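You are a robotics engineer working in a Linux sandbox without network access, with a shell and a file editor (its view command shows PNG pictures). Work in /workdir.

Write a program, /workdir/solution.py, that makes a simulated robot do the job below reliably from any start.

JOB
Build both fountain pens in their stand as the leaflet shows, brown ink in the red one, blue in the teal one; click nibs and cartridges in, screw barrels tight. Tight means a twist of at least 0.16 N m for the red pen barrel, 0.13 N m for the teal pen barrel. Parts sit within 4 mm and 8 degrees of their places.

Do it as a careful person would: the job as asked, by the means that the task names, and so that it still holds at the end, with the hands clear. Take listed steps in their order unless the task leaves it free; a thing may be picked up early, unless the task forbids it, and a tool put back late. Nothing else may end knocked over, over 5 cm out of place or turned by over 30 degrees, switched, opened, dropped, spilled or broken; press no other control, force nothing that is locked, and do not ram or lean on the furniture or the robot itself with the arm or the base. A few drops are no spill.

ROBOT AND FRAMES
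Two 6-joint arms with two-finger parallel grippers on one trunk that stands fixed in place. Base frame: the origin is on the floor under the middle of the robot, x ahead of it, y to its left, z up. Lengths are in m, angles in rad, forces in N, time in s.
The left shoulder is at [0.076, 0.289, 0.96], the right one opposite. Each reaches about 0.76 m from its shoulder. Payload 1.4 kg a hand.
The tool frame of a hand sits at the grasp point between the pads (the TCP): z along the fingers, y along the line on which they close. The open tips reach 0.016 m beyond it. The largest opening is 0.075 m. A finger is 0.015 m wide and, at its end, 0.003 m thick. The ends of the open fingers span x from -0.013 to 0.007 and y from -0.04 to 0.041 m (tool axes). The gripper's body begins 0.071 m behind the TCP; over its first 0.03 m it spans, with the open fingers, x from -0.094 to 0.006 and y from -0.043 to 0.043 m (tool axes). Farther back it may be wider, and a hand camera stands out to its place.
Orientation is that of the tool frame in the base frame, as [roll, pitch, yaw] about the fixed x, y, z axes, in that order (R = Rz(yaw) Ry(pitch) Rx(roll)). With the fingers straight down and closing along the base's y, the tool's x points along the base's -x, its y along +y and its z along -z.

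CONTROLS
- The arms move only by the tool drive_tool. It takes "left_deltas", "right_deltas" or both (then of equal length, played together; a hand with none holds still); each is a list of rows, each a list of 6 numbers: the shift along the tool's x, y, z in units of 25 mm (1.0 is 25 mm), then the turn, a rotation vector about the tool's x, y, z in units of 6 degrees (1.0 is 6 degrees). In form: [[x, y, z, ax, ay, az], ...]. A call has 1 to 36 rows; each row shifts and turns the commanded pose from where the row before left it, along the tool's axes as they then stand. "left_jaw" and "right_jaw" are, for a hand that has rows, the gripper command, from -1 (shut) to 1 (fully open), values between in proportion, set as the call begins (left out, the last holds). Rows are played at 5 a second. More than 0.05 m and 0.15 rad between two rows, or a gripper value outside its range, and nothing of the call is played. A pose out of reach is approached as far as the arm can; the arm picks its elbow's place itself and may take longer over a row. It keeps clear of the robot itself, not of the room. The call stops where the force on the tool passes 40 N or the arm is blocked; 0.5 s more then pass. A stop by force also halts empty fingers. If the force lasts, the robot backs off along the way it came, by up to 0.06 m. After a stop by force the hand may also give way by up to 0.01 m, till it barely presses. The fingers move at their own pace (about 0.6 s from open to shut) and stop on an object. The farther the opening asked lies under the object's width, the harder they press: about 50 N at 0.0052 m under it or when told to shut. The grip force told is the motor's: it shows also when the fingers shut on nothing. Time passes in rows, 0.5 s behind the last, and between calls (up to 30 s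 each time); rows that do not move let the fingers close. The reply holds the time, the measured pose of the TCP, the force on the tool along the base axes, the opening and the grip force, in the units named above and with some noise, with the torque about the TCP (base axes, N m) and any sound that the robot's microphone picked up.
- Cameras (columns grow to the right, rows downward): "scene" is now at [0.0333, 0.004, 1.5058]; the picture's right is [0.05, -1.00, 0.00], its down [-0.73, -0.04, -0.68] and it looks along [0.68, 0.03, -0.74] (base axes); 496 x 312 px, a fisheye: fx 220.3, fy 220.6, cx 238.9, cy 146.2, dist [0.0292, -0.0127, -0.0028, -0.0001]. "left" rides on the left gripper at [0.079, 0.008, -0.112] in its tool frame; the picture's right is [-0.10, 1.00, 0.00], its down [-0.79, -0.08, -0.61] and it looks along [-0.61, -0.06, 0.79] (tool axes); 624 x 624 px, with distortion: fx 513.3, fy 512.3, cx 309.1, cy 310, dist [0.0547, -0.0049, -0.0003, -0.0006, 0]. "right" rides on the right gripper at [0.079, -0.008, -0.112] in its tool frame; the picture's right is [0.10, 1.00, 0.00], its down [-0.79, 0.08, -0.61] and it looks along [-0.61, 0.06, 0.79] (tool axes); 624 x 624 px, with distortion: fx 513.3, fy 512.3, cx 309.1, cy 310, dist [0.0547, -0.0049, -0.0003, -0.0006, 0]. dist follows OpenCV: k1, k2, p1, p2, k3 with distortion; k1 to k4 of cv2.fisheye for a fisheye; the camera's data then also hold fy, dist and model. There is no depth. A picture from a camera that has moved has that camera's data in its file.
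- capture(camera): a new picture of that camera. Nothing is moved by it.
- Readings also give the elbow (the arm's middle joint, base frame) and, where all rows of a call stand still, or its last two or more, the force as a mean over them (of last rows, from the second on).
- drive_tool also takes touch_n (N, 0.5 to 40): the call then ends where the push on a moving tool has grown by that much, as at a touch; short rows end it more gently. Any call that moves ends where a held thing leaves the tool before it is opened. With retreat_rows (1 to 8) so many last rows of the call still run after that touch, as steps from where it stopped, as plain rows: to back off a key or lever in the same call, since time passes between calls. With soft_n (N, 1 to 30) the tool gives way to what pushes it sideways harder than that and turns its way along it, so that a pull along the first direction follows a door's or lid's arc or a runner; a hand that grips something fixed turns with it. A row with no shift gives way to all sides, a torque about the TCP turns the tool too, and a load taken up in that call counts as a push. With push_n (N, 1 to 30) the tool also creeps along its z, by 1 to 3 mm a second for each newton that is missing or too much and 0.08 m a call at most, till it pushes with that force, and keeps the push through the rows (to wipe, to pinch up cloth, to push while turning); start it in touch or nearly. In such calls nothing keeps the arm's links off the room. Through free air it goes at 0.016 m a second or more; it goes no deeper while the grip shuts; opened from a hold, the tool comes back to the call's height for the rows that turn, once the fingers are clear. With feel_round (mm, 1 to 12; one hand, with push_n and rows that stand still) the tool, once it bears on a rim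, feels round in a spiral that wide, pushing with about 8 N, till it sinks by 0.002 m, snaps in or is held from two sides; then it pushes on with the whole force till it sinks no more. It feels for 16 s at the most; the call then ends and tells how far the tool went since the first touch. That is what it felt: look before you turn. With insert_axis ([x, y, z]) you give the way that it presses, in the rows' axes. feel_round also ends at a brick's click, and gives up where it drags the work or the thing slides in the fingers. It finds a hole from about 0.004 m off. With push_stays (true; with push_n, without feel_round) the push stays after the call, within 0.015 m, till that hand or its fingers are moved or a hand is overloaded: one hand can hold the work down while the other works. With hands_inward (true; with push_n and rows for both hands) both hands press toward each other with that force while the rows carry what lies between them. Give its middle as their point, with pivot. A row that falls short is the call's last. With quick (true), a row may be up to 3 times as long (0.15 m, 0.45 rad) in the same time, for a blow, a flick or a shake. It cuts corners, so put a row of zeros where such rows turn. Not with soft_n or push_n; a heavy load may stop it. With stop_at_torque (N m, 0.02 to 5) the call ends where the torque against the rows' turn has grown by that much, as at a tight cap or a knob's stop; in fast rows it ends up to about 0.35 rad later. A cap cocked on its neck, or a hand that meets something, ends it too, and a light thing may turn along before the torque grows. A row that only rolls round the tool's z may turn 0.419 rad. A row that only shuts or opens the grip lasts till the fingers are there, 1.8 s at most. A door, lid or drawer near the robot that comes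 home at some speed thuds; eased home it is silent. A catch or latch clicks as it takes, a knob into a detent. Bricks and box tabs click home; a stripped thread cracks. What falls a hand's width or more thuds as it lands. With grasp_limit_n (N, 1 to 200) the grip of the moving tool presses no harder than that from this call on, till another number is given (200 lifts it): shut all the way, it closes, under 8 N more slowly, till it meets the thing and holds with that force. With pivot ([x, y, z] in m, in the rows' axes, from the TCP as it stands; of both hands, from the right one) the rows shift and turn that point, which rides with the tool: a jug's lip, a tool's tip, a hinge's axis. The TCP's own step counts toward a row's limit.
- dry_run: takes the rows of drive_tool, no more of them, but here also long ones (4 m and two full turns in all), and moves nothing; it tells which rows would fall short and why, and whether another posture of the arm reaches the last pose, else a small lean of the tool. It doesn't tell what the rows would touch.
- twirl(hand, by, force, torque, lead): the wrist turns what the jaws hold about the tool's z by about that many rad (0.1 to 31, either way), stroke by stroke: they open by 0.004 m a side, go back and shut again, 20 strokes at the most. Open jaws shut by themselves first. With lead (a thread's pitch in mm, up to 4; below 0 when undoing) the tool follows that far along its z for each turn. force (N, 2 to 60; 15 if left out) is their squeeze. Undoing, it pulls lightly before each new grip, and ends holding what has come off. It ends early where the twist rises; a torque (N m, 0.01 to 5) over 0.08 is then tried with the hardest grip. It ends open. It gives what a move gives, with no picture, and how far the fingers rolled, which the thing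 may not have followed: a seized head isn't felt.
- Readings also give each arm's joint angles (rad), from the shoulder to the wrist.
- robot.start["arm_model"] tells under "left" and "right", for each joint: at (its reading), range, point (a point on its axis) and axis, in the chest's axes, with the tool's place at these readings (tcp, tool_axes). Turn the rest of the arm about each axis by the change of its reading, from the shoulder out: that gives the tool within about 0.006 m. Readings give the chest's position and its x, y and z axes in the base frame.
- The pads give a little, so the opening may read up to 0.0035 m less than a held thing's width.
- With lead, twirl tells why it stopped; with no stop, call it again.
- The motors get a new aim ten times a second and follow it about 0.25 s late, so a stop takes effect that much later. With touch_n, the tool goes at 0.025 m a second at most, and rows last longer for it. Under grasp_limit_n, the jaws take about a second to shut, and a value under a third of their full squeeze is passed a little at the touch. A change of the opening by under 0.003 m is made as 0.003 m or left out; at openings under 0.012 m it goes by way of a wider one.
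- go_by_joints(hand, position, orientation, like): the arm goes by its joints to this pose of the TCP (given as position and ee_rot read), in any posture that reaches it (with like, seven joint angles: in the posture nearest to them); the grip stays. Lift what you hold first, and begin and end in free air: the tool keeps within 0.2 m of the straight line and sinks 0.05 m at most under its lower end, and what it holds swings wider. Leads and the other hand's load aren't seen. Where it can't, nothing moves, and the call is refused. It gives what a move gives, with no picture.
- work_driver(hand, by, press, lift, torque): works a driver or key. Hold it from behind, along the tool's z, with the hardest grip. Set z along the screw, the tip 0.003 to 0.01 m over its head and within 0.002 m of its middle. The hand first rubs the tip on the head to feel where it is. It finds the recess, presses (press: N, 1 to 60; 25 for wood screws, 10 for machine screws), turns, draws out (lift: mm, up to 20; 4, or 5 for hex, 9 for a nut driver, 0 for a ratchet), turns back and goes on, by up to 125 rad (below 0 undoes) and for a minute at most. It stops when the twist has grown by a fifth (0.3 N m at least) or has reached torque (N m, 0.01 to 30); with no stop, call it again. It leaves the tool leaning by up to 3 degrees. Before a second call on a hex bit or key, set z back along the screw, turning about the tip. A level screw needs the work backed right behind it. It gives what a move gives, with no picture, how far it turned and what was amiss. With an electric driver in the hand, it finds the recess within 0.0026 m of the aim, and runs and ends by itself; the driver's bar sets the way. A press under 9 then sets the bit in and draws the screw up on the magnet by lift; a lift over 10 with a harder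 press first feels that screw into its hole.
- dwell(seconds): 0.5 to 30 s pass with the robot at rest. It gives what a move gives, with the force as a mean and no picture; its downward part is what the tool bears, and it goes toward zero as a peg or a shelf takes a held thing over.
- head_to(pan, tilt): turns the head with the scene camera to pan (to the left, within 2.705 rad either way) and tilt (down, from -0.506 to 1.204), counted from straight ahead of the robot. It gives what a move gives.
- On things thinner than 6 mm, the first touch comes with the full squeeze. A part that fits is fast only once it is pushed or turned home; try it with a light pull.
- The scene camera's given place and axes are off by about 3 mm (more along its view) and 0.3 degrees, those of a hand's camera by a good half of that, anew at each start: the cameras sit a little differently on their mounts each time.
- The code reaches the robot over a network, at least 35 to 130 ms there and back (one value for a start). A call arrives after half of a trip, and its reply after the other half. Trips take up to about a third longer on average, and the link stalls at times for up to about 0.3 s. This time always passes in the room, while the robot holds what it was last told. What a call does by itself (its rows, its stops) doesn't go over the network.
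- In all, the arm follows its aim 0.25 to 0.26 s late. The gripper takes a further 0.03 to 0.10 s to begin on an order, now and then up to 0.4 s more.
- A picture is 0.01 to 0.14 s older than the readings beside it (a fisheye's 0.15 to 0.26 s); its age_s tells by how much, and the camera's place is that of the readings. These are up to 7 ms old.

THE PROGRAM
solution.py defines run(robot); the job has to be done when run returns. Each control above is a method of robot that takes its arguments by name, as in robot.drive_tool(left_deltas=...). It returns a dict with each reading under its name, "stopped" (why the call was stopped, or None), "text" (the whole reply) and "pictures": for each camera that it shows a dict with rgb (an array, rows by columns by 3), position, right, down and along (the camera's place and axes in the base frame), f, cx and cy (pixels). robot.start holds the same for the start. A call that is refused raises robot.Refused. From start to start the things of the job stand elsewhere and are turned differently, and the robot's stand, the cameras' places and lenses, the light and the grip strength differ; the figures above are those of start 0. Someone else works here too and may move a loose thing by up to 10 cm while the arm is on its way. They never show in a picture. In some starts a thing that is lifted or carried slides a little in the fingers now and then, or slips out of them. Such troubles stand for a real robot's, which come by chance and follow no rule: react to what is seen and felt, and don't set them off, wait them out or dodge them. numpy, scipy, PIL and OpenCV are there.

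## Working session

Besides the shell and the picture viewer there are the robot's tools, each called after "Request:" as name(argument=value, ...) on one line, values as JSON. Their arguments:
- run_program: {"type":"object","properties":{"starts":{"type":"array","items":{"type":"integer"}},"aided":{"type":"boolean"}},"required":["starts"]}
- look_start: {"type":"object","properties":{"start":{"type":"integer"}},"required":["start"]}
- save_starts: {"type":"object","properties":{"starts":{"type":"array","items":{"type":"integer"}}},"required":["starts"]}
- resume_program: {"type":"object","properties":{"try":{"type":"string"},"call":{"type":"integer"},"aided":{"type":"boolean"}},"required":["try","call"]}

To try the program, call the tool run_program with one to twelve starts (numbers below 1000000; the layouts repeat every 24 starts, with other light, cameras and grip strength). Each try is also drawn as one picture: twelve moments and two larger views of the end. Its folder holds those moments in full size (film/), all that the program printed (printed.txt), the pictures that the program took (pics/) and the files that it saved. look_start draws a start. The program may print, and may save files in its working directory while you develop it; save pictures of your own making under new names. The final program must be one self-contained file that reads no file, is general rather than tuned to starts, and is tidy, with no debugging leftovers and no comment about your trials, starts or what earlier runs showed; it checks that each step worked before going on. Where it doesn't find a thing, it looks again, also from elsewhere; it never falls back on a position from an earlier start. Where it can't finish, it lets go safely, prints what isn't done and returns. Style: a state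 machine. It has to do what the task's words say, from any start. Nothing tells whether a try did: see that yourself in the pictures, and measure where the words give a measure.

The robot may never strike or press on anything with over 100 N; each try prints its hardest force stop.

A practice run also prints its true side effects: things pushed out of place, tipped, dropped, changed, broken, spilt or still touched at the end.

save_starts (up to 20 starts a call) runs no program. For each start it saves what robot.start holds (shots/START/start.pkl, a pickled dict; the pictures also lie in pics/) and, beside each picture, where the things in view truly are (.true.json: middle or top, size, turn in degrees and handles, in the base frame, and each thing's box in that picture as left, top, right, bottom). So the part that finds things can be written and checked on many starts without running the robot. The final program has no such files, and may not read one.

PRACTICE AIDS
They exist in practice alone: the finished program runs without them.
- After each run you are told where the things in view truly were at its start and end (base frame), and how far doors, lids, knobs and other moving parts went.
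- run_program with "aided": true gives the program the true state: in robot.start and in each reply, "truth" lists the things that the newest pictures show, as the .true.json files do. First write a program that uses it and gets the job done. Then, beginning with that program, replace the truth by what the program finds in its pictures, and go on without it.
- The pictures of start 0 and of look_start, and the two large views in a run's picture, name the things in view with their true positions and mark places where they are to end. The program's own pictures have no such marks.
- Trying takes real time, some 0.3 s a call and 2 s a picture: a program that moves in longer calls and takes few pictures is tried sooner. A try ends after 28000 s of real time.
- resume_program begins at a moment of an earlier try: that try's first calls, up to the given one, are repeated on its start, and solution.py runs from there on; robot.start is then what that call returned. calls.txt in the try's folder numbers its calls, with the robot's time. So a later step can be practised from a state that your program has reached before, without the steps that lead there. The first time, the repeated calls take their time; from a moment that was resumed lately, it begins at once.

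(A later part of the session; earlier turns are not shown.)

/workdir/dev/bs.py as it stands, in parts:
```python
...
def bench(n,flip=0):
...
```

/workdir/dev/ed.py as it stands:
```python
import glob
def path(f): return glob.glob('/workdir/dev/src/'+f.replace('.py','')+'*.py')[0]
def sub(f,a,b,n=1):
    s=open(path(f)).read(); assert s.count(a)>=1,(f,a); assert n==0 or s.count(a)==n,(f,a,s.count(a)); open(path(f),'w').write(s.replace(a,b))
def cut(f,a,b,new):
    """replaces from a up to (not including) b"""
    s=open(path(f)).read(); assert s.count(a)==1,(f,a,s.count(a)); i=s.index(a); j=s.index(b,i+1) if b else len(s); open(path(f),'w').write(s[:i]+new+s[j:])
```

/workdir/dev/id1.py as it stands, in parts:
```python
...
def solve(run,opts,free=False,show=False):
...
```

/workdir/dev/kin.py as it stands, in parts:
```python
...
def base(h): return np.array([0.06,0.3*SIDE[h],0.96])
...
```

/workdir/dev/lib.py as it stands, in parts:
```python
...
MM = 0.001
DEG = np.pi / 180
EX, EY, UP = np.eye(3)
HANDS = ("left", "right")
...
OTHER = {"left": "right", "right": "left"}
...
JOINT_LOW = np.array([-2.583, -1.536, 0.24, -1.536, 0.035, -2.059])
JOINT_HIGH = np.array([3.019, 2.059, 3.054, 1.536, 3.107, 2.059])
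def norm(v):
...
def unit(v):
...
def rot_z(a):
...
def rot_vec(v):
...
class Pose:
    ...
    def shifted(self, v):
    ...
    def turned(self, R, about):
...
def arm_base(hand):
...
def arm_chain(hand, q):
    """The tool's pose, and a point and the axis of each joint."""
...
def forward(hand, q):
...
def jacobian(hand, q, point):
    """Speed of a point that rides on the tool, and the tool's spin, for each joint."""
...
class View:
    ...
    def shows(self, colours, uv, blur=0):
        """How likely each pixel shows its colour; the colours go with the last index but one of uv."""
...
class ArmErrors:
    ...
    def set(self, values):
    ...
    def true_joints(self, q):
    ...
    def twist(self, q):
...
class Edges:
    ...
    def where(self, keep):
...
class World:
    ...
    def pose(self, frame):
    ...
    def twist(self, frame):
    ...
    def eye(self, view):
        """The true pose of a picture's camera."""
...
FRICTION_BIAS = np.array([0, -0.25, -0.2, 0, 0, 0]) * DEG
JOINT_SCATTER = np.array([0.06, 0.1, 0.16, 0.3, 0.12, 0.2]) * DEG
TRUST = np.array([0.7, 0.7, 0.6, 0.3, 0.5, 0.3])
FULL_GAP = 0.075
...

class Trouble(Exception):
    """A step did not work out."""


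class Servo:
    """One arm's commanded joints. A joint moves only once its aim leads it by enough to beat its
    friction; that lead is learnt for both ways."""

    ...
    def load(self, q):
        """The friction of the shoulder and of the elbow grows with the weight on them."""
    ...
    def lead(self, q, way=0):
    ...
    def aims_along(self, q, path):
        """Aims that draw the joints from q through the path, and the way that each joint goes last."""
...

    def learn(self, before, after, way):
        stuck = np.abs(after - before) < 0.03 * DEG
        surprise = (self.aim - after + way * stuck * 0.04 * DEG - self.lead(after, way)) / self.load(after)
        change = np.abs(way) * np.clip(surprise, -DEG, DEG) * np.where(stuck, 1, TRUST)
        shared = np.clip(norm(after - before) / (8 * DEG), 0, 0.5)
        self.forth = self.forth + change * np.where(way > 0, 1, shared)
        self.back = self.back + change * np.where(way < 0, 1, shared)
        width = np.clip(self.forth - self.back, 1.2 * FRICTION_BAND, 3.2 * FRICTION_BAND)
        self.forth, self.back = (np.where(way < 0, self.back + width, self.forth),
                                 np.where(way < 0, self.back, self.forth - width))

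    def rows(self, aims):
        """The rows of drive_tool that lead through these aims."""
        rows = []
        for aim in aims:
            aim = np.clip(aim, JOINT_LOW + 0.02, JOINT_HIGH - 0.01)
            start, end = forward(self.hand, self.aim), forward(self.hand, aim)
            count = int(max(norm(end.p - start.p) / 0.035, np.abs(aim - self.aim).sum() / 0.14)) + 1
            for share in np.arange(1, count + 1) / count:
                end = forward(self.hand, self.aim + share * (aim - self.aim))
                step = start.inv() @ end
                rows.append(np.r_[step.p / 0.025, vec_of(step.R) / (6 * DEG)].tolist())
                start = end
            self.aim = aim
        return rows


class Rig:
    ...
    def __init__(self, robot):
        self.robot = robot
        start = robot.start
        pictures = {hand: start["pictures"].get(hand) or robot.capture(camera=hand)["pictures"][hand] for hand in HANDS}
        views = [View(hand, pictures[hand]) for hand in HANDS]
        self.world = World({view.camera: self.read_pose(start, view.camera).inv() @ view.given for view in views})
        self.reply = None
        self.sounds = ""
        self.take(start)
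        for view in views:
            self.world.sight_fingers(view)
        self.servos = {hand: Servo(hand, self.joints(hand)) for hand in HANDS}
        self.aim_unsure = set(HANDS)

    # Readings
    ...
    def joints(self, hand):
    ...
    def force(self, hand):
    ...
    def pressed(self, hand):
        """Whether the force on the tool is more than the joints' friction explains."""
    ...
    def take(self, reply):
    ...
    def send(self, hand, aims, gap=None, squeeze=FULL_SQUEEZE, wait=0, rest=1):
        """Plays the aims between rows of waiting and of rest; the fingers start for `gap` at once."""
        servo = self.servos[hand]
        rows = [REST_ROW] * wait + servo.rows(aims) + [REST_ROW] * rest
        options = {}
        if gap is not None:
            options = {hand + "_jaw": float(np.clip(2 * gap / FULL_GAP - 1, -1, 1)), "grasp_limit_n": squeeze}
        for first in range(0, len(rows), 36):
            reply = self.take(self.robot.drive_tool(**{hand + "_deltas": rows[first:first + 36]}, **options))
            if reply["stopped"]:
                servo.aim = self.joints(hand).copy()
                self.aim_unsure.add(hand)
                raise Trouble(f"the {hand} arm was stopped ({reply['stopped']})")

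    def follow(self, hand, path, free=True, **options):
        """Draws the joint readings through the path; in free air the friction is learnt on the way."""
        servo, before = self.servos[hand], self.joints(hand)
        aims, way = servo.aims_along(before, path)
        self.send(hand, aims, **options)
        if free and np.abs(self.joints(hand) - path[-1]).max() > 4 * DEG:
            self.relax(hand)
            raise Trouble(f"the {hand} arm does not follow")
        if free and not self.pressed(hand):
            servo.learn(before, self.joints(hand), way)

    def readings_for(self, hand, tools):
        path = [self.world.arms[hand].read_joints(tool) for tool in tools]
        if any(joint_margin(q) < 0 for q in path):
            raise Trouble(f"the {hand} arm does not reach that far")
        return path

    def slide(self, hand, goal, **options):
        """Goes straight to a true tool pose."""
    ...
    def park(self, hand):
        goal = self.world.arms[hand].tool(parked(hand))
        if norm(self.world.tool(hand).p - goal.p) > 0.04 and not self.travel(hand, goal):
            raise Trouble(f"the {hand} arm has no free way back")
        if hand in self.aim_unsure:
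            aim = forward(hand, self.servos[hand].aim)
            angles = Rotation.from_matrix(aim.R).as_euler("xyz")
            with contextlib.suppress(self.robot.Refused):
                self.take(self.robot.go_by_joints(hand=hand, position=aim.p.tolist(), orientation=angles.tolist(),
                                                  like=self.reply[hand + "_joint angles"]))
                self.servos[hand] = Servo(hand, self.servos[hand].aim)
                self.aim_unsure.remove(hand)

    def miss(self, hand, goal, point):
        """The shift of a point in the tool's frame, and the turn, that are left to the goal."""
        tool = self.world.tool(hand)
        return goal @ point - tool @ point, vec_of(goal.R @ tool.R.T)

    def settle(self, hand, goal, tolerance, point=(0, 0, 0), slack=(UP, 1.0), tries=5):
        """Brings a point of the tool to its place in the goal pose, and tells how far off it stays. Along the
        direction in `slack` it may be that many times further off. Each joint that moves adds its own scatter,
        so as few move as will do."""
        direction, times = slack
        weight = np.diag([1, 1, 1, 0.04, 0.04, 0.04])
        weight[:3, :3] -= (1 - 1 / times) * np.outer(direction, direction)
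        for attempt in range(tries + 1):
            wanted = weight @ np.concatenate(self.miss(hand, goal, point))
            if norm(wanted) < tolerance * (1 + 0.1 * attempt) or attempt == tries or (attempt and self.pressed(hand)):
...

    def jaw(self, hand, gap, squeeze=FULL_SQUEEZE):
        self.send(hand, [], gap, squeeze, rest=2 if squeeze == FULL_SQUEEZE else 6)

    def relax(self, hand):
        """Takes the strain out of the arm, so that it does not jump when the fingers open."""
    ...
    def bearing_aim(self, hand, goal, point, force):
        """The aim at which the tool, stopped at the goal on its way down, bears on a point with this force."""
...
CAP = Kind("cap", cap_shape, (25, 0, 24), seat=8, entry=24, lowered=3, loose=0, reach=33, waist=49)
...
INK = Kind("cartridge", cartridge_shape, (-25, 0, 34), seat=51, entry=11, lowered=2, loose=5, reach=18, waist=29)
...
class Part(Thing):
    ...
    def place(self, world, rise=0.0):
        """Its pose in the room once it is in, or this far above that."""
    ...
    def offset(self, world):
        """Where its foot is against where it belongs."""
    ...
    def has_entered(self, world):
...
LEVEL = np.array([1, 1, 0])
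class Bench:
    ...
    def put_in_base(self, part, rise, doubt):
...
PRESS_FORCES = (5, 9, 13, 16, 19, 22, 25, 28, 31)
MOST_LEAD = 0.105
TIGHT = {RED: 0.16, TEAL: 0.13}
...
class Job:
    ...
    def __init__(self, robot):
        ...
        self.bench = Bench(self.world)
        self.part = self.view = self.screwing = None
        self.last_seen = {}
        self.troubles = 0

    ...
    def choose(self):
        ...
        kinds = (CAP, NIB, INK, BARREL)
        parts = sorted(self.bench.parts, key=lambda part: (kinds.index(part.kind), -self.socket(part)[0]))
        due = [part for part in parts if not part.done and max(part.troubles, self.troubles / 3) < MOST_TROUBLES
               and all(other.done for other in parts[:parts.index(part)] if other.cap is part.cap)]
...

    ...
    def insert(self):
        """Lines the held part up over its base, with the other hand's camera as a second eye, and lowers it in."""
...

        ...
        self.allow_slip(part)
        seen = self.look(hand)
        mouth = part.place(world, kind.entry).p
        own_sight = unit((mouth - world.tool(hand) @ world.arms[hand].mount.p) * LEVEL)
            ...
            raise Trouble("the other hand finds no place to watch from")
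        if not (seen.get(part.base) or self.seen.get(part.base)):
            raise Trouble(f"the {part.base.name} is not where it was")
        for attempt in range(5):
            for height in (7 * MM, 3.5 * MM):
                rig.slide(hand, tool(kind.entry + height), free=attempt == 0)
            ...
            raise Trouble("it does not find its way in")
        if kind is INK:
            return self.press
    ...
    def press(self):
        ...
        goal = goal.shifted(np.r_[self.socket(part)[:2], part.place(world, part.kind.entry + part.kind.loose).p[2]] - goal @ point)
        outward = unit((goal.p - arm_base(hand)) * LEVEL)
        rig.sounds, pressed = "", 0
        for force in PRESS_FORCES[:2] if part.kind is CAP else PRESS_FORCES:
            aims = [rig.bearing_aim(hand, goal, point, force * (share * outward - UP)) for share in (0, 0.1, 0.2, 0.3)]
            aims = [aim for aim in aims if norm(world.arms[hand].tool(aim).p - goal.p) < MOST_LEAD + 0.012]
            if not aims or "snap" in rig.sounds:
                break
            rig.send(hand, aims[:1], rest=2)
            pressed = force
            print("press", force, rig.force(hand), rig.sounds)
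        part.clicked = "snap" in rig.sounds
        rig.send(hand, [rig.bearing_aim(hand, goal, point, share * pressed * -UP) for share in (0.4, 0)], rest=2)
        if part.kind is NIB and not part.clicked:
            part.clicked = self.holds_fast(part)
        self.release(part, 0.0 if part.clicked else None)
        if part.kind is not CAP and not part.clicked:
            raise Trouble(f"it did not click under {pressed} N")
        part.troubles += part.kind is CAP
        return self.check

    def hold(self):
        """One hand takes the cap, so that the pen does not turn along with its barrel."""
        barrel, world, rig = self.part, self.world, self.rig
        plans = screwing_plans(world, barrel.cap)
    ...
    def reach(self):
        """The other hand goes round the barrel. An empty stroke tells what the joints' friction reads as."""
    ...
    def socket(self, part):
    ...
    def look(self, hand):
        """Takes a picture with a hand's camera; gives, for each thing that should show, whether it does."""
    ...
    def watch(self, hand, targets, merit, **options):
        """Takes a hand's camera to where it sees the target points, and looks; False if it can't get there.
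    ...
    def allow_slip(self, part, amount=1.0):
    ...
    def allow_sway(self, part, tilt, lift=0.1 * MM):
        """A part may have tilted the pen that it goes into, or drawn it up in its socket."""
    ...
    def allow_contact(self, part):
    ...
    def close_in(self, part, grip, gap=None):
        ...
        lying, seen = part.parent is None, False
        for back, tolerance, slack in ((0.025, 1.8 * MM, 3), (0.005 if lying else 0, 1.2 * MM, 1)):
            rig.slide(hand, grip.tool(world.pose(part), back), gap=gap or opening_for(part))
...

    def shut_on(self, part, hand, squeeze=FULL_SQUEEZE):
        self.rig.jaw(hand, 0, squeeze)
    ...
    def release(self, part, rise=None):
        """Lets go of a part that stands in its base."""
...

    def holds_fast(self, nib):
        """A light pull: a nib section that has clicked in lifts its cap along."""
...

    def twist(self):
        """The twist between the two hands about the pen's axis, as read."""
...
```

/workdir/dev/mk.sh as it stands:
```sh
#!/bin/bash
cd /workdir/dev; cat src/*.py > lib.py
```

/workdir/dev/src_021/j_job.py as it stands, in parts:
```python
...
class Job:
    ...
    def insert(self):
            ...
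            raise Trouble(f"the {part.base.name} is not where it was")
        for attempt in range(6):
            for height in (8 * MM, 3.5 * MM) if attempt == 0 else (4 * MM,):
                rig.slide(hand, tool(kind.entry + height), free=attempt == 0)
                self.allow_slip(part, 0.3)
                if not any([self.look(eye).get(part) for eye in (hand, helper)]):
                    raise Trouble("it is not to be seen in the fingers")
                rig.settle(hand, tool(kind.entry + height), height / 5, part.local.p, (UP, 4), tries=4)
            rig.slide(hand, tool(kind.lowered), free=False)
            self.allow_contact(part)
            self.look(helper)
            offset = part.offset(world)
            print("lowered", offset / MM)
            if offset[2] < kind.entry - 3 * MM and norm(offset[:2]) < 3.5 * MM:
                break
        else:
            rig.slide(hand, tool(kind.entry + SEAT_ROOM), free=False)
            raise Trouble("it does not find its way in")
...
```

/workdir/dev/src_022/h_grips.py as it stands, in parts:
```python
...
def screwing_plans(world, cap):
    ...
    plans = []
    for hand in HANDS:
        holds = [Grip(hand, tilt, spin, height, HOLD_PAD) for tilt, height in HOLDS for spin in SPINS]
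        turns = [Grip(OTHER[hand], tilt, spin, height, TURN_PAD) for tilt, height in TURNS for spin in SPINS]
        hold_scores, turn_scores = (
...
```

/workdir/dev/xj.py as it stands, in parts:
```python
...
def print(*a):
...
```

```bash
cd /workdir/dev
cat > e1.py <<'EOF'
from ed import *
sub('e_rig','JOINT_SCATTER = np.array([0.06, 0.1, 0.16, 0.3, 0.12, 0.2]) * DEG','JOINT_SCATTER = np.array([0.06, 0.3, 0.4, 0.3, 0.1, 0.2]) * DEG')
sub('e_rig','TRUST = np.array([0.7, 0.7, 0.6, 0.3, 0.5, 0.3])','TRUST = np.array([0.5, 0.35, 0.3, 0.3, 0.5, 0.4])')
cut('e_rig','    def learn(self, before, after, way):','        self.forth = self.forth + change','''    def learn(self, before, after, aim, way):
        stuck = np.abs(after - before) < 0.03 * DEG
        surprise = (aim - after + way * stuck * 0.04 * DEG - self.lead(after, way)) / self.load(after)
        change = np.abs(way) * np.clip(surprise, -DEG, DEG) * np.where(stuck, 0.7, TRUST)
        shared = np.clip(norm(after - before) / (8 * DEG), 0, 0.5)
''')
sub('e_rig','''            aim = np.clip(aim, JOINT_LOW + 0.02, JOINT_HIGH - 0.01)
''','''            aim = within_range(aim)
''')
sub('e_rig','''class Trouble(Exception):
    """A step did not work out."""
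''','''class Trouble(Exception):
    """A step did not work out."""


def within_range(q):
    return np.clip(q, JOINT_LOW + 0.02, JOINT_HIGH - 0.01)
''')
sub('e_rig','''        self.aim_unsure = set(HANDS)
''','''        for hand in HANDS:
            self.rest(hand)
''')
sub('e_rig','''                self.aim_unsure.add(hand)
''','')
cut('e_rig','    def follow(self, hand, path, free=True','    def readings_for','''    def set_aim(self, hand, aim):
        """Sets the commanded joints outright, in free air. Rows lose a little of each step at full reach."""
        aim = within_range(aim)
        tool = forward(hand, aim)
        try:
            self.take(self.robot.go_by_joints(hand=hand, position=tool.p.tolist(), like=np.insert(aim, 2, 0).tolist(),
                                              orientation=Rotation.from_matrix(tool.R).as_euler("xyz").tolist()))
            self.servos[hand].aim = aim
        except self.robot.Refused:
            self.send(hand, [aim])

    def rest(self, hand):
        """Puts each aim midway in its joint's friction, so that the joint stays put while others move."""
        self.set_aim(hand, self.joints(hand) + self.servos[hand].lead(self.joints(hand)))

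    def follow(self, hand, path, free=True, **options):
        """Draws the joint readings through the path; in free air the friction is learnt on the way."""
        servo, before = self.servos[hand], self.joints(hand)
        aims, way = servo.aims_along(before, path)
        self.send(hand, aims, **options)
        if free and np.abs(self.joints(hand) - path[-1]).max() > 4 * DEG:
            self.relax(hand)
            raise Trouble(f"the {hand} arm does not follow")
        if free:
            self.rest(hand)
            servo.learn(before, self.joints(hand), aims[-1], way)

    def nudge(self, hand, step):
        """Moves joints by a small step in free air."""
        servo, before, way = self.servos[hand], self.joints(hand), np.sign(step)
        aim = before + step + servo.lead(before, way)
        self.set_aim(hand, aim)
        self.rest(hand)
        servo.learn(before, self.joints(hand), aim, way)

''')
cut('e_rig','        if hand in self.aim_unsure:','    def miss(','\n')
cut('e_rig','    def settle(','    def jaw(','''    def settle(self, hand, goal, tolerance, point=(0, 0, 0), slack=(UP, 1.0), turn=2 * DEG, tries=6):
        """Brings a point of the tool to its place in the goal pose, and tells how far off it stays. Along the
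        direction in `slack` it may be that many times further off, and it may be turned by `turn`.
        Each joint that moves adds its own scatter, so as few move as will do."""
        direction, times = slack
        weight = np.diag([1, 1, 1] + [tolerance / turn] * 3)
        weight[:3, :3] -= (1 - 1 / times) * np.outer(direction, direction)
        for attempt in range(tries + 1):
            wanted = weight @ np.concatenate(self.miss(hand, goal, point))
            off = max(norm(np.cross(wanted[:3], direction)), abs(wanted[:3] @ direction), norm(wanted[3:]))
            if off < tolerance * (1 + 0.07 * attempt) or attempt == tries or (attempt and self.pressed(hand)):
                return off
            J = weight @ jacobian(hand, self.world.arms[hand].true_joints(self.joints(hand)), self.world.tool(hand) @ point)
            used = np.array(list(itertools.product((0, 1), repeat=6))[1:])
            normal = J.T @ J * used[:, None] * used[..., None] + 1e-6 * np.eye(6)
            steps = np.linalg.solve(normal, (J.T @ wanted * used)[..., None])[..., 0]
            cost = norm(steps @ J.T - wanted) ** 2 + used @ (norm(J.T) * JOINT_SCATTER) ** 2
            self.nudge(hand, steps[cost.argmin()] * used[cost.argmin()])

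    def on_shoulder_arc(self, hand, tool, height):
        """The pose that the shoulder alone takes a tool pose to, this much higher up. With only one joint
        moving, friction cannot bend the tool's path."""
        _, points, axes = arm_chain(hand, self.world.arms[hand].true_joints(self.joints(hand)))
        shoulder, axis = self.world.arms[hand].base @ points[1], self.world.arms[hand].base.R @ axes[1]
        return tool.turned(rot_vec(axis * height / np.cross(axis, tool.p - shoulder)[2]), shoulder)

    def swing(self, hand, height):
        """Raises or lowers the tool by the shoulder alone."""
        q, tool = self.joints(hand), forward(hand, self.joints(hand))
        step = np.eye(6)[1] * height / jacobian(hand, q, tool.p)[2, 1]
        self.follow(hand, [q + share * step for share in np.linspace(0.2, 1, 5)], free=False)

''')
cut('j_job','        for attempt in range(5):','        if kind is INK:','''        for attempt in range(6):
            came_along = not self.line_up(part, tool)
            rig.swing(hand, tool(kind.entry - 5 * MM).p[2] - world.tool(hand).p[2])
            rig.slide(hand, tool(min(kind.lowered, kind.entry - 18 * MM)), free=False)
            self.allow_contact(part)
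            self.allow_sway(part, 2.5 * DEG)
            self.look(helper)
            print("lowered", part.offset(world) / MM, self.seen.get(part), self.seen.get(part.base))
            if came_along or part.has_entered(world):
                break
            rig.slide(hand, world.tool(hand).shifted((kind.entry + 10 * MM - part.offset(world)[2]) * UP))
            self.allow_slip(part, 0.3)
            self.allow_sway(part, DEG, lift=5 * MM)
        else:
            raise Trouble("it does not find its way in")
''')
sub('j_job','''    def shut_on(self, part''','''    def line_up(self, part, tool):
        """Brings the held part's foot onto the shoulder's arc through the mouth of its base; `tool` gives the
        tool's pose for a rise over the seat. False if the part sits in the mouth and has lifted the pen."""
        world, rig, hand, entry = self.world, self.rig, part.parent, part.kind.entry
        for again in (False, True):
            if again or self.view.camera == hand or part.kind is not CAP:
                self.look(hand)
            if not self.look(OTHER[hand]).get(part):
                raise Trouble("it is not to be seen in the fingers")
            if part.kind is INK and part.offset(world)[2] < entry + MM and part.cap.offset(world)[2] > 3 * MM:
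                return False
            goal, beyond = (rig.on_shoulder_arc(hand, tool(entry - 1.5 * MM), height) for height in (0.015, 0.016))
            arc = unit(beyond @ part.local.p - goal @ part.local.p)
            off = rig.settle(hand, goal, 0.5 * MM, part.local.p, (arc, 13), 2.5 * DEG, tries=8)
            print("lined", off / MM, part.offset(world) / MM)
        return True

    def shut_on(self, part''')
sub('j_job','''            if again or self.view.camera == hand or part.kind is not CAP:
                self.look(hand)
''','''            self.look(hand)
''')
sub('j_job','for again in (False, True):','for _ in range(2):')
sub('j_job','''        if not (seen.get(part.base) or self.seen.get(part.base)):
            raise Trouble(f"the {part.base.name} is not where it was")
''','''        if not (seen.get(part.base) or self.seen.get(part.base)):
            raise Trouble(f"the {part.base.name} is not where it was")
        self.settle_over(part, tool)
''')
cut('j_job','    def line_up(self, part, tool):','    def shut_on(self, part','''    def line_up(self, part, tool):
        """Looks from both sides and corrects, till the held part needs no more correcting.
        False if it sits in the mouth of its base already, and has lifted the pen."""
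        world, hand = self.world, part.parent
        for _ in range(3):
            self.look(hand)
            if not self.look(OTHER[hand]).get(part):
                raise Trouble("it is not to be seen in the fingers")
            if part.kind is INK and part.offset(world)[2] < part.kind.entry + MM and part.cap.offset(world)[2] > 3 * MM:
                return False
            before = world.pose(part).p
            self.settle_over(part, tool)
            if norm(world.pose(part).p - before) < 4 * MM:
                break
        return True

    def settle_over(self, part, tool):
        """Brings the held part's foot onto the shoulder's arc through the mouth of its base; `tool` gives the
        tool's pose for a rise over the seat."""
        hand, foot = part.parent, part.local.p
        goal, beyond = (self.rig.on_shoulder_arc(hand, tool(part.kind.entry - 1.5 * MM), height) for height in (0.015, 0.016))
        off = self.rig.settle(hand, goal, 0.5 * MM, foot, (unit(beyond @ foot - goal @ foot), 13), 2.5 * DEG, tries=8)
        print("lined", round(off / MM, 2), part.offset(self.world) / MM)

''')
sub('j_job','(0.005 if lying else 0, 1.2 * MM, 1))','(0.005 if lying else 0, 1.4 * MM, 1))')
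# press
cut('j_job','        outward = unit((goal.p - arm_base(hand)) * LEVEL)','        if part.kind is not CAP and not part.clicked:','''        outward = unit((goal.p - arm_base(hand)) * LEVEL)
        rocking = [ROCKING_FORCE * rot_z(angle) @ outward for angle in np.arange(6) * 60 * DEG]

        def aims(forces):
            wanted = [rig.bearing_aim(hand, goal, point, force) for force in forces]
            return [(force, aim) for force, aim in zip(forces, wanted)
                    if norm(world.arms[hand].tool(aim).p - goal.p) < MOST_LEAD]

        rig.sounds, pressed = "", 0
        for newtons in PRESS_FORCES[:2] if part.kind is CAP else PRESS_FORCES:
            within_reach = aims([newtons * (share * outward - UP) for share in (0, 0.1, 0.2, 0.3)])
            if not within_reach or "snap" in rig.sounds:
                break
            (force, aim), pressed = within_reach[0], newtons
            rig.send(hand, [aim], rest=2)
            print("press", newtons, rig.force(hand), rig.sounds)
            if newtons > 15 and "snap" not in rig.sounds:
                rig.send(hand, [side for _, side in aims(force + rocking) for _ in range(2)] + [aim])
                print("press", newtons + 0.5, rig.force(hand), rig.sounds)
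        rig.send(hand, [rig.bearing_aim(hand, goal, point, share * pressed * -UP) for share in (0.4, 0)], rest=2)
        part.clicked = "snap" in rig.sounds or (part.kind is not CAP and self.holds_fast(part))
        self.release(part, 0.0 if part.clicked else None)
''')
sub('j_job','MOST_LEAD = 0.105','ROCKING_FORCE = 3.0\nMOST_LEAD = 0.117')
cut('j_job','    def holds_fast(self, nib):','    def twist(self):','''    def holds_fast(self, part):
        """A light pull: a part that has clicked in lifts the pen along, and no gap shows."""
        world, hand = self.world, part.parent
        start = world.tool(hand)
        self.rig.slide(hand, start.shifted(0.01 * UP), free=False)
        self.allow_sway(part, DEG, lift=6 * MM)
        self.allow_contact(part)
        seen = self.watch(OTHER[hand], part.cap.place(world).p + np.outer([0.04, 0.08], UP), side_view) and self.seen.get(part)
        lifted, gap = part.cap.offset(world)[2], part.offset(world)[2]
        print("pull", lifted / MM, gap / MM)
        self.rig.slide(hand, start, free=False)
        self.bench.put_in_base(part.cap, 0.0, 0.1 * MM)
        return bool(seen and lifted > 3 * MM and gap < 1.5 * MM)

''')
sub('j_job','''        parts = sorted(self.bench.parts, key=lambda part: (kinds.index(part.kind), -self.socket(part)[0]))
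''','''        parts = self.order = self.order or sorted(self.bench.parts, key=lambda part: (kinds.index(part.kind), -self.socket(part)[0]))
''')
sub('j_job','self.part = self.view = self.screwing = None','self.order = self.part = self.view = self.screwing = None')
EOF
python e1.py && ./mk.sh && cat src/h_grips.py
```

```text
# ---------------------------------------------------------------------------------------------
# Grips
# ---------------------------------------------------------------------------------------------

FINGERTIP = mirrored([(7, 0, 16), (7, 2.8, 16), (-5, 0, 16), (-5, 2.8, 16)], 1)


def is_lying(pose):
    return abs(pose.axis[2]) < 0.5


def trued(pose):
    """The same round part with its x down if it lies, or ahead if it stands."""
    across = unit(np.cross(pose.axis, -UP if is_lying(pose) else EX))
    return Pose(np.array([np.cross(across, pose.axis), across, pose.axis]).T, pose.p)


class Grip:
    """The fingers on a part: `tilt` is the angle between them and its axis, `spin` their way round it,
    and the axis passes between the pads at this height of the part, `pad` beyond the TCP.
    A lying part may be taken askew; it then swings into line as the fingers shut."""

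    def __init__(self, hand, tilt, spin, height, pad=0.0, skew=0.0):
        self.hand, self.tilt, self.spin, self.height, self.pad, self.skew = hand, tilt, spin, height, pad, skew
        self.on_part = Pose(rot_x(-skew) @ tool_axes(spin, tilt), height * UP) @ Pose(p=-pad * UP)

    def tool(self, part_pose, back=0.0):
        tool = trued(part_pose) @ self.on_part
        return Pose(tool.R, tool.along(-back))

    def spun(self, spin):
        return Grip(self.hand, self.tilt, spin, self.height, self.pad)

    def raised(self, height):
        return Grip(self.hand, self.tilt, self.spin, self.height + height, self.pad)

    def part_in_tool(self):
        return self.tool(Pose()).inv()


def lying_grip(hand, shape, tilt, lean, height, skew=0.0):
    """A grip whose shut fingertips end just over the table, or None if they would hardly pass the axis."""
    spin = lean + (np.pi if tilt < 0 else 0)
    tool = Grip(hand, tilt, spin, height).tool(lying_pose(np.zeros(3), 0, 0))
    radius = shape.radius_at(np.array([height]))[0]
    tips = FINGERTIP + [0, radius, 0]
    lowest = (tool @ np.vstack([tips, tips * [1, -1, 1]]))[:, 2].min()
    pad = max(2 * MM, (lowest + shape.radius - 0.7 * MM) / tool.axis[2])
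    return Grip(hand, tilt, spin, height, pad, skew) if pad < 15.5 * MM - 0.3 * radius else None


def standing_grip(hand, tilt, spin, reach, pad=10 * MM):
    """A grip whose fingertips come down to this height of the part."""
    lowest = (FINGERTIP[:, 0] * np.sin(tilt) + (FINGERTIP[:, 2] - pad) * np.cos(tilt)).max()
    return Grip(hand, tilt, spin, reach + lowest, pad)


def carrying(held, target, spin):
    """The tool pose that brings a round part, held at this pose in the fingers, to the target."""
    R = tool_axes(0, np.arctan2(-held.axis[0], -held.axis[2]))
    R = trued(target).R @ rot_z(spin) @ rot_between(R @ held.axis, UP) @ R
    return Pose(R, target.p - R @ held.p)


def opening_for(part):
    return 2 * part.shape.radius + (13 if part.parent is None else 16) * MM


def sink(arm, tool):
    """How far the aim leads the tool for each newton that it presses down with."""
    return (jacobian(arm.hand, arm.joints_at(tool), tool.p)[2] ** 2 / STIFFNESS).sum()


SPINS = np.arange(0, 360, 10) * DEG
STANDING_TILTS = np.array([20, 30, 10, 40, 0, 50, 60, -20, -35, -50]) * DEG
LYING_TILTS = np.array([55, 60, 65, 70, -55, -60, -65, -70, -75]) * DEG
STEEP_TILTS = np.outer([1, -1], np.arange(50, 131, 10)).ravel() * DEG
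LEANS = np.array([0, 8, -8, 16, -16, 24, -24]) * DEG
SKEWS = np.array([0, 15, -15, 30, -30]) * DEG
SEAT_ROOM = 0.02
PRESS_DIP = 0.045
HANDY_SPOT = np.array([0.36, 0, TABLE])


def placing_spin(world, hand, part, held):
    """The score and the spin of the best way to bring a part, held at this pose in the fingers, to its seat."""
    if (held.inv() @ (12 * MM * UP))[2] < part.kind.reach - 7 * MM:
        return -np.inf, 0.0
    places = [part.place(world, rise) for rise in (part.kind.lowered, part.kind.entry + SEAT_ROOM)]
    options = [[carrying(held, place, spin) for place in places] for spin in SPINS]
    options = [tools + [tools[0] @ Pose(p=-0.035 * UP)] for tools in options]
    room = Room(world, hand, [part, part.cap.base] + world.family(part.cap), without_other_arm=True,
                dip=PRESS_DIP * (part.kind is INK))
    scores = rate_poses(room, options, 2 * part.shape.radius + 10 * MM, [(part.shape, held)])
    if part.kind is INK:
        scores -= [150 * sink(room.arm, tools[0]) - 0.4 if np.isfinite(score) else 0 for score, tools in zip(scores, options)]
    return scores.max(), SPINS[scores.argmax()]


def rate_grips(world, part, grips, poses, lift=0.0):
    """Scores grips of one hand, each on the part at its own pose."""
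    lying = is_lying(poses[0])
    in_base = part.parent is part.base
    touching = [part] if lying else [part, part.parent] + in_base * world.family(part.cap)
    floor = poses[0].along(part.kind.waist)[2] - part.shape.radius if lying else None
    room = Room(world, grips[0].hand, touching, without_other_arm=True, floor=floor, dip=PRESS_DIP * in_base)
    options = [[grip.tool(pose), grip.tool(pose, 0.025), grip.tool(pose, 0.06), grip.tool(pose).shifted(lift * UP)]
               for grip, pose in zip(grips, poses)]
    scores = rate_poses(room, options, opening_for(part), [])
    return scores - [0.8 * abs(np.sin(grip.spin)) + abs(grip.skew) + 20 * abs(grip.height - part.kind.waist) if lying
                     else 0.4 * abs(grip.tilt - 20 * DEG) for grip in grips]


def grips_for(part, hand, pose, tilt, awkward=False):
    if not is_lying(pose):
        return [standing_grip(hand, tilt, spin, part.kind.reach) for spin in SPINS]
    heights = [part.kind.waist] + awkward * [0.55 * part.shape.length, 0.9 * part.shape.length]
    grips = [lying_grip(hand, part.shape, tilt, *way) for way in itertools.product(LEANS, heights, SKEWS if awkward else [0])]
    return [grip for grip in grips if grip]


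def best_grips(world, part, tilts, lift=0.0, awkward=False):
    """For each hand and tilt that will do, the score and the best grip on the part where it is."""
    pose, found = world.pose(part), []
    for hand, tilt in itertools.product(HANDS, tilts):
        grips = grips_for(part, hand, pose, tilt, awkward) if norm(pose.p - arm_base(hand)) < 0.8 else []
        if grips:
            scores = rate_grips(world, part, grips, [pose] * len(grips), lift)
            found.append((scores.max(), grips[scores.argmax()]))
    return [(score, grip) for score, grip in found if np.isfinite(score)]


def ranked(pairs):
    return [item for score, item in sorted(pairs, key=lambda pair: -pair[0]) if np.isfinite(score)]


def fetching_grips(world, part):
    """Grips on a part with which it can also be put in its place, the best first."""
    tilts = LYING_TILTS if is_lying(world.pose(part)) else STANDING_TILTS
    return ranked((score + placing_spin(world, grip.hand, part, grip.part_in_tool())[0], grip)
                  for score, grip in best_grips(world, part, tilts, lift=0.04))


def moving_grips(world, part):
    """Grips on a lying part that will do to lay it down elsewhere, the best first."""
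    found = best_grips(world, part, STEEP_TILTS, 0.04)
    if not any(score > 0.4 for score, grip in found):
        found = best_grips(world, part, STEEP_TILTS, 0.04, awkward=True)
    return ranked((score - 0.5 * abs(np.cos(grip.tilt)), grip) for score, grip in found)


def pressing_grips(world, part):
    """Grips on a part that stands in its base, those that can press hardest first."""
    return ranked((score - 300 * sink(world.arms[grip.hand], grip.tool(world.pose(part))), grip)
                  for score, grip in best_grips(world, part, STANDING_TILTS))


def grip_on(part):
    """The grip in which a held part is, as it would be if the part lay level on the table."""
    held = part.local
    height = -held.p[0] / held.axis[0] if abs(held.axis[0]) > 0.2 else part.kind.waist
    tilt = np.arctan2(-held.axis[0], -held.axis[2])
    return Grip(part.parent, tilt, np.pi if tilt < 0 else 0, height, held.along(height)[2])


def laying_poses(world, part, spots):
    """Where to lay a held part down, so that a grip for putting it in is then to be had."""
    poses = [lying_pose(spot + part.shape.radius * UP, part.kind.waist, direction)
             for spot in spots for direction in np.arange(0, 360, 20) * DEG]
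    if not poses:
        return []
    scores = rate_grips(world, part, [grip_on(part)] * len(poses), poses)
    poses, scores = [pose for pose, score in zip(poses, scores) if np.isfinite(score)], scores[np.isfinite(scores)]
    then = np.full(len(poses), -np.inf)
    for hand, tilt in itertools.product(HANDS, LYING_TILTS if poses else []):
        for after in grips_for(part, hand, poses[0], tilt)[:1]:
            placing = placing_spin(world, hand, part, after.part_in_tool())[0]
            if np.isfinite(placing):
                then = np.maximum(then, placing + rate_grips(world, part, [after] * len(poses), poses))
    return ranked(zip(scores + np.maximum(2 * then, -2) - [norm(pose.p - HANDY_SPOT) for pose in poses], poses))


# Screwing takes both hands, since the pen turns freely in its socket. These are the tilts and the heights
# over the cap's foot of the hand that holds and of the hand that turns.
HOLDS = list(itertools.product(np.array([-65, -55, -45, -36, -28, 64, 68, 71, 73]) * DEG, (59 * MM, 47 * MM)))
TURNS = list(itertools.product(np.array([-40, 0, 15, 24, 36, 50, 58, 65, 72, 80, 92]) * DEG, (122 * MM, 136 * MM)))
HOLD_PAD = 11 * MM
TURN_PAD = 9 * MM
TURN_GAP = 28 * MM


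def hand_points(gap, fine):
    points = [piece.skin(3 * MM) if fine else piece.wire(7 * MM) for piece in FINGERS[1]]
    finger = np.vstack(points) + gap / 2 * EY
    body = [piece.skin(5 * MM) if fine else piece.wire(12 * MM) for piece in PALM + CAMERA_BODY]
    return np.vstack([finger, finger * [1, -1, 1]] + body)


@functools.cache
def room_between_hands():
    """The room between the hands for each hold, each turning grip and each spin of one against the other."""
    trees = [cKDTree(hand_points(gap, True)) for gap in (15 * MM, TURN_GAP)]
    wires = [hand_points(gap, False) for gap in (TURN_GAP, 15 * MM)]
    table = np.zeros((len(HOLDS), len(TURNS), len(SPINS)))
    for (i, hold), (j, turn), k in itertools.product(enumerate(HOLDS), enumerate(TURNS), range(len(SPINS) // 2 + 1)):
        between = (Grip(None, hold[0], 0, hold[1], HOLD_PAD).part_in_tool()
                   @ Grip(None, turn[0], SPINS[k], turn[1], TURN_PAD).tool(Pose()))
        table[i, j, k] = table[i, j, -k] = min(
            (np.minimum(tree.query(pose @ wire, distance_upper_bound=0.02)[0], 0.02) - 0.03 * norm(wire)).min()
            for tree, wire, pose in zip(trees, wires, (between, between.inv())))
    return table


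class Screwing:
    """A grip that holds the cap, one that turns the barrel, the angle of a stroke, and what the strokes have felt."""

    def __init__(self, hold, turn, angle):
        self.hold, self.turn, self.angle = hold, turn.raised(-NIB.seat - BARREL.seat), angle
        self.squeeze, self.idle_twist, self.twists = 28, 0.0, []

    def stroke(self, barrel, end=None):
        """The tool poses of a stroke, in which the barrel may be eased from its pose to another."""
        start, end = (Pose(p=pose.along(self.turn.height) - self.turn.height * UP) for pose in (barrel, end or barrel))
        return [self.turn.spun(self.turn.spin - share * self.angle).tool(start.toward(end, min(1, 2 * share)))
                for share in np.linspace(0, 1, int(self.angle / (6 * DEG)) + 1)]

    def forearms_clear(self, world, pen):
        holder, turner = world.arms[self.hold.hand], world.arms[self.turn.hand]
        holding = holder, holder.joints_at(self.hold.tool(pen))
        turning = [(turner, turner.joints_at(tool)) for tool in self.stroke(pen.shifted((NIB.seat + BARREL.seat) * UP))[::2]]
        return all(room_between(arm_balls(*one), arm_balls(*other, True)) > 0.025
                   for turn in turning for one, other in ((holding, turn), (turn, holding)))

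    def felt(self, twist, needed):
        """Notes a stroke's twist; if the fingers slipped too soon, they squeeze harder next time."""
        self.twists.append(twist)
        if 0.1 < twist < 1.6 * needed:
            self.squeeze += 5

    def is_tight(self, needed):
        """Two of the last strokes well over the twist that is needed or, if the fingers give no more, all four."""
        last = sorted(([0] * 4 + self.twists)[-4:])
        return last[2] > 1.5 * needed or (self.squeeze > 65 and last[0] > 1.1 * needed)


def screwing_plans(world, cap):
    """Ways to screw the barrel onto the pen with this cap, the best first."""
    pen = Pose(p=world.pose(cap).p)
    plans = []
    for hand in HANDS:
        holds = [Grip(hand, tilt, spin, height, HOLD_PAD) for tilt, height in HOLDS for spin in SPINS]
        turns = [Grip(OTHER[hand], tilt, spin, height, TURN_PAD) for tilt, height in TURNS for spin in SPINS]
        hold_scores, turn_scores = (
            rate_poses(Room(world, grips[0].hand, world.family(cap), without_other_arm=True),
                       [[grip.tool(pen), grip.tool(pen, 0.04)] for grip in grips], TURN_GAP, [], need=MM)
            for grips in (holds, turns))
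        for i in np.flatnonzero(hold_scores > 0):
            between = np.roll(room_between_hands()[i // len(SPINS)], i % len(SPINS), 1)
            worst = np.minimum(turn_scores.reshape(between.shape), (between - 2 * MM) / (10 * MM))
            worst = np.minimum(worst, min(hold_scores[i], 0.8))
            for steps in range(1, 11):
                worst = np.minimum(worst, np.roll(worst, 1, 1))
                if steps >= 2 and worst.max() > 0:
                    score = worst.max() + 0.1 * hold_scores[i] - 1.6 / steps
                    plans.append((score, Screwing(holds[i], turns[worst.argmax()], steps * SPINS[1])))
    return list(itertools.islice((plan for plan in ranked(plans) if plan.forearms_clear(world, pen)), 20))
```

```bash
cd /workdir/dev; for r in 021_start2 022_start5 022_start17; do echo "-- $r"; grep -E "^(plan|stroke|check.*barrel)" ../runs/$r/trace.txt | awk '/^plan/{printf "\n%s hold %.0f/%.0f turn %.0f/%.0f by %.0f: ",$2,$3,$4,$6,$7,$9} /^stroke/{printf "%d:%.2f/%.1f ",$3,$4,$(NF-1)} /^check/{printf "%s",$0}'; echo; done; export OMP_NUM_THREADS=1; python cl.py 022_start17 428 440 | cut -c1-110
```

```text
-- 021_start2
check red barrel [ 0.28 -0.27  3.63]
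left hold -55/70 turn 80/80 by 100: check red barrel [ 0.32 -0.25  3.6 ]
left hold -55/70 turn 80/80 by 100: check red barrel [ 0.39 -0.19  3.63]
left hold -36/80 turn 80/80 by 90: 30:0.03/3.7 30:0.03/3.6 30:0.03/3.4 30:0.03/3.2 30:0.02/3.0 30:0.02/2.8 30:0.01/2.5 30:0.06/2.3 30:0.04/2.1 30:0.02/1.8 30:0.04/1.4 35:0.25/1.4 40:0.16/1.3 45:0.33/0.9 50:0.46/0.9 check red barrel [ 0.08 -0.28  1.23]check teal barrel [ 0.08 -0.62  3.14]
left hold -55/70 turn 50/110 by 80: 30:0.06/3.0 30:0.04/2.9 30:0.02/2.9 30:0.02/2.9 30:0.04/2.8 30:0.04/2.8 30:0.03/2.6 30:0.04/2.4 30:0.03/2.3 30:0.02/2.2 30:0.00/2.0 30:-0.00/1.7 30:0.04/1.5 35:0.38/1.4 40:0.38/1.2 check teal barrel [0.2  0.33 1.36]
-- 022_start5
check red barrel [ 0.32 -0.02  3.13]
left hold 68/260 turn 50/90 by 30: 33:0.11/3.8 38:0.13/3.6 43:0.13/3.9 48:0.15/3.6 48:0.09/4.2 53:0.14/4.4 53:0.06/4.7 53:0.10/4.7 53:0.07/4.8 53:0.08/4.6 53:0.10/4.6 53:0.06/4.8 53:0.07/4.8 53:0.08/5.0 53:0.08/5.1 53:0.07/5.1 53:0.08/5.2 53:0.08/5.0 58:0.14/4.9 63:0.12/5.0 68:0.12/4.9 73:0.12/4.0 78:0.11/4.2 83:0.14/3.8 88:0.12/4.1 93:0.12/4.0 93:0.09/4.1 98:0.12/4.2 98:0.10/3.9 103:0.14/4.1 103:0.10/4.3 108:0.11/4.4 113:0.12/4.1 113:0.10/4.4 113:0.05/4.2 113:0.34/3.9 113:0.26/3.7 check red barrel [-0.12 -0.35  1.89]check teal barrel [-0.21  0.37  3.17]
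left hold -55/70 turn 50/100 by 100: 28:-0.04/3.6 28:-0.00/3.6 28:0.01/3.3 28:0.00/3.4 28:-0.01/3.8 28:-0.04/3.8 28:-0.00/3.5 28:-0.02/3.7 28:-0.04/4.0 28:-0.04/4.2 28:0.25/4.5 28:0.22/4.6 check teal barrel [ 0.1  -0.49  1.52]
-- 022_start17
check teal barrel [0.05 0.36 3.15]
right hold 71/50 turn 80/310 by 30: 33:0.12/4.1 38:0.11/4.0 38:0.06/3.8 38:0.08/3.7 43:0.12/3.4 48:0.14/3.3 48:0.06/3.1 53:0.11/3.1 58:0.12/2.9 63:0.12/2.8 68:0.15/2.8 73:0.14/2.6 78:0.14/2.5 83:0.11/2.5 88:0.14/2.4 93:0.16/2.3 98:0.16/2.2 98:0.07/2.0 103:0.19/1.9 108:0.16/1.8 113:0.19/1.7 118:0.15/1.6 check teal barrel [ 0.64 -0.33  1.61]
428 drive l 31 q [  4.8  36.4 119.  -47.7  45.2  -7.8] p [555. 145. 874.] F [ 6. -0. -3.] g28.1  
429 cap left
430 drive l 3 q [  5.2  35.7 119.1 -47.7  46.3  -7.8] p [558. 144. 878.] F [ 5.  0. -4.] g28.1  
431 drive l 6 q [  5.2  35.7 119.1 -47.8  46.6  -7.5] p [558. 144. 878.] F [ 7.  1. -1.] g13.7  
432 drive l 29 q [ -0.1  46.7  87.8   3.5  14.1 -41.6] p [560. 147. 884.] F [-7. -2.  1.] g13.7  
433 drive l 31 q [  4.6  36.  118.8 -47.3  45.3  -7.8] p [558. 147. 876.] F [ 7.  0. -4.] g27.7  
434 cap left
435 drive l 3 q [  5.3  35.9 118.8 -47.4  46.8  -7.8] p [558. 144. 877.] F [ 6. -0. -3.] g27.7  
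436 drive l 6 q [  5.3  35.8 119.  -47.4  46.9  -7.5] p [558. 144. 877.] F [ 5.  0. -1.] g13.7  
437 drive l 29 q [ -0.1  46.8  87.9   3.   14.4 -41.1] p [561. 147. 882.] F [-7. -2.  1.] g13.7  
438 drive l 32 q [  4.6  36.3 118.4 -47.2  45.   -7.8] p [558. 146. 876.] F [ 7.  1. -4.] g27.7  
439 cap left
440 drive l 3 q [  5.1  36.2 118.5 -47.4  46.2  -7.7] p [559. 144. 877.] F [ 6.  1. -4.] g27.7  
```

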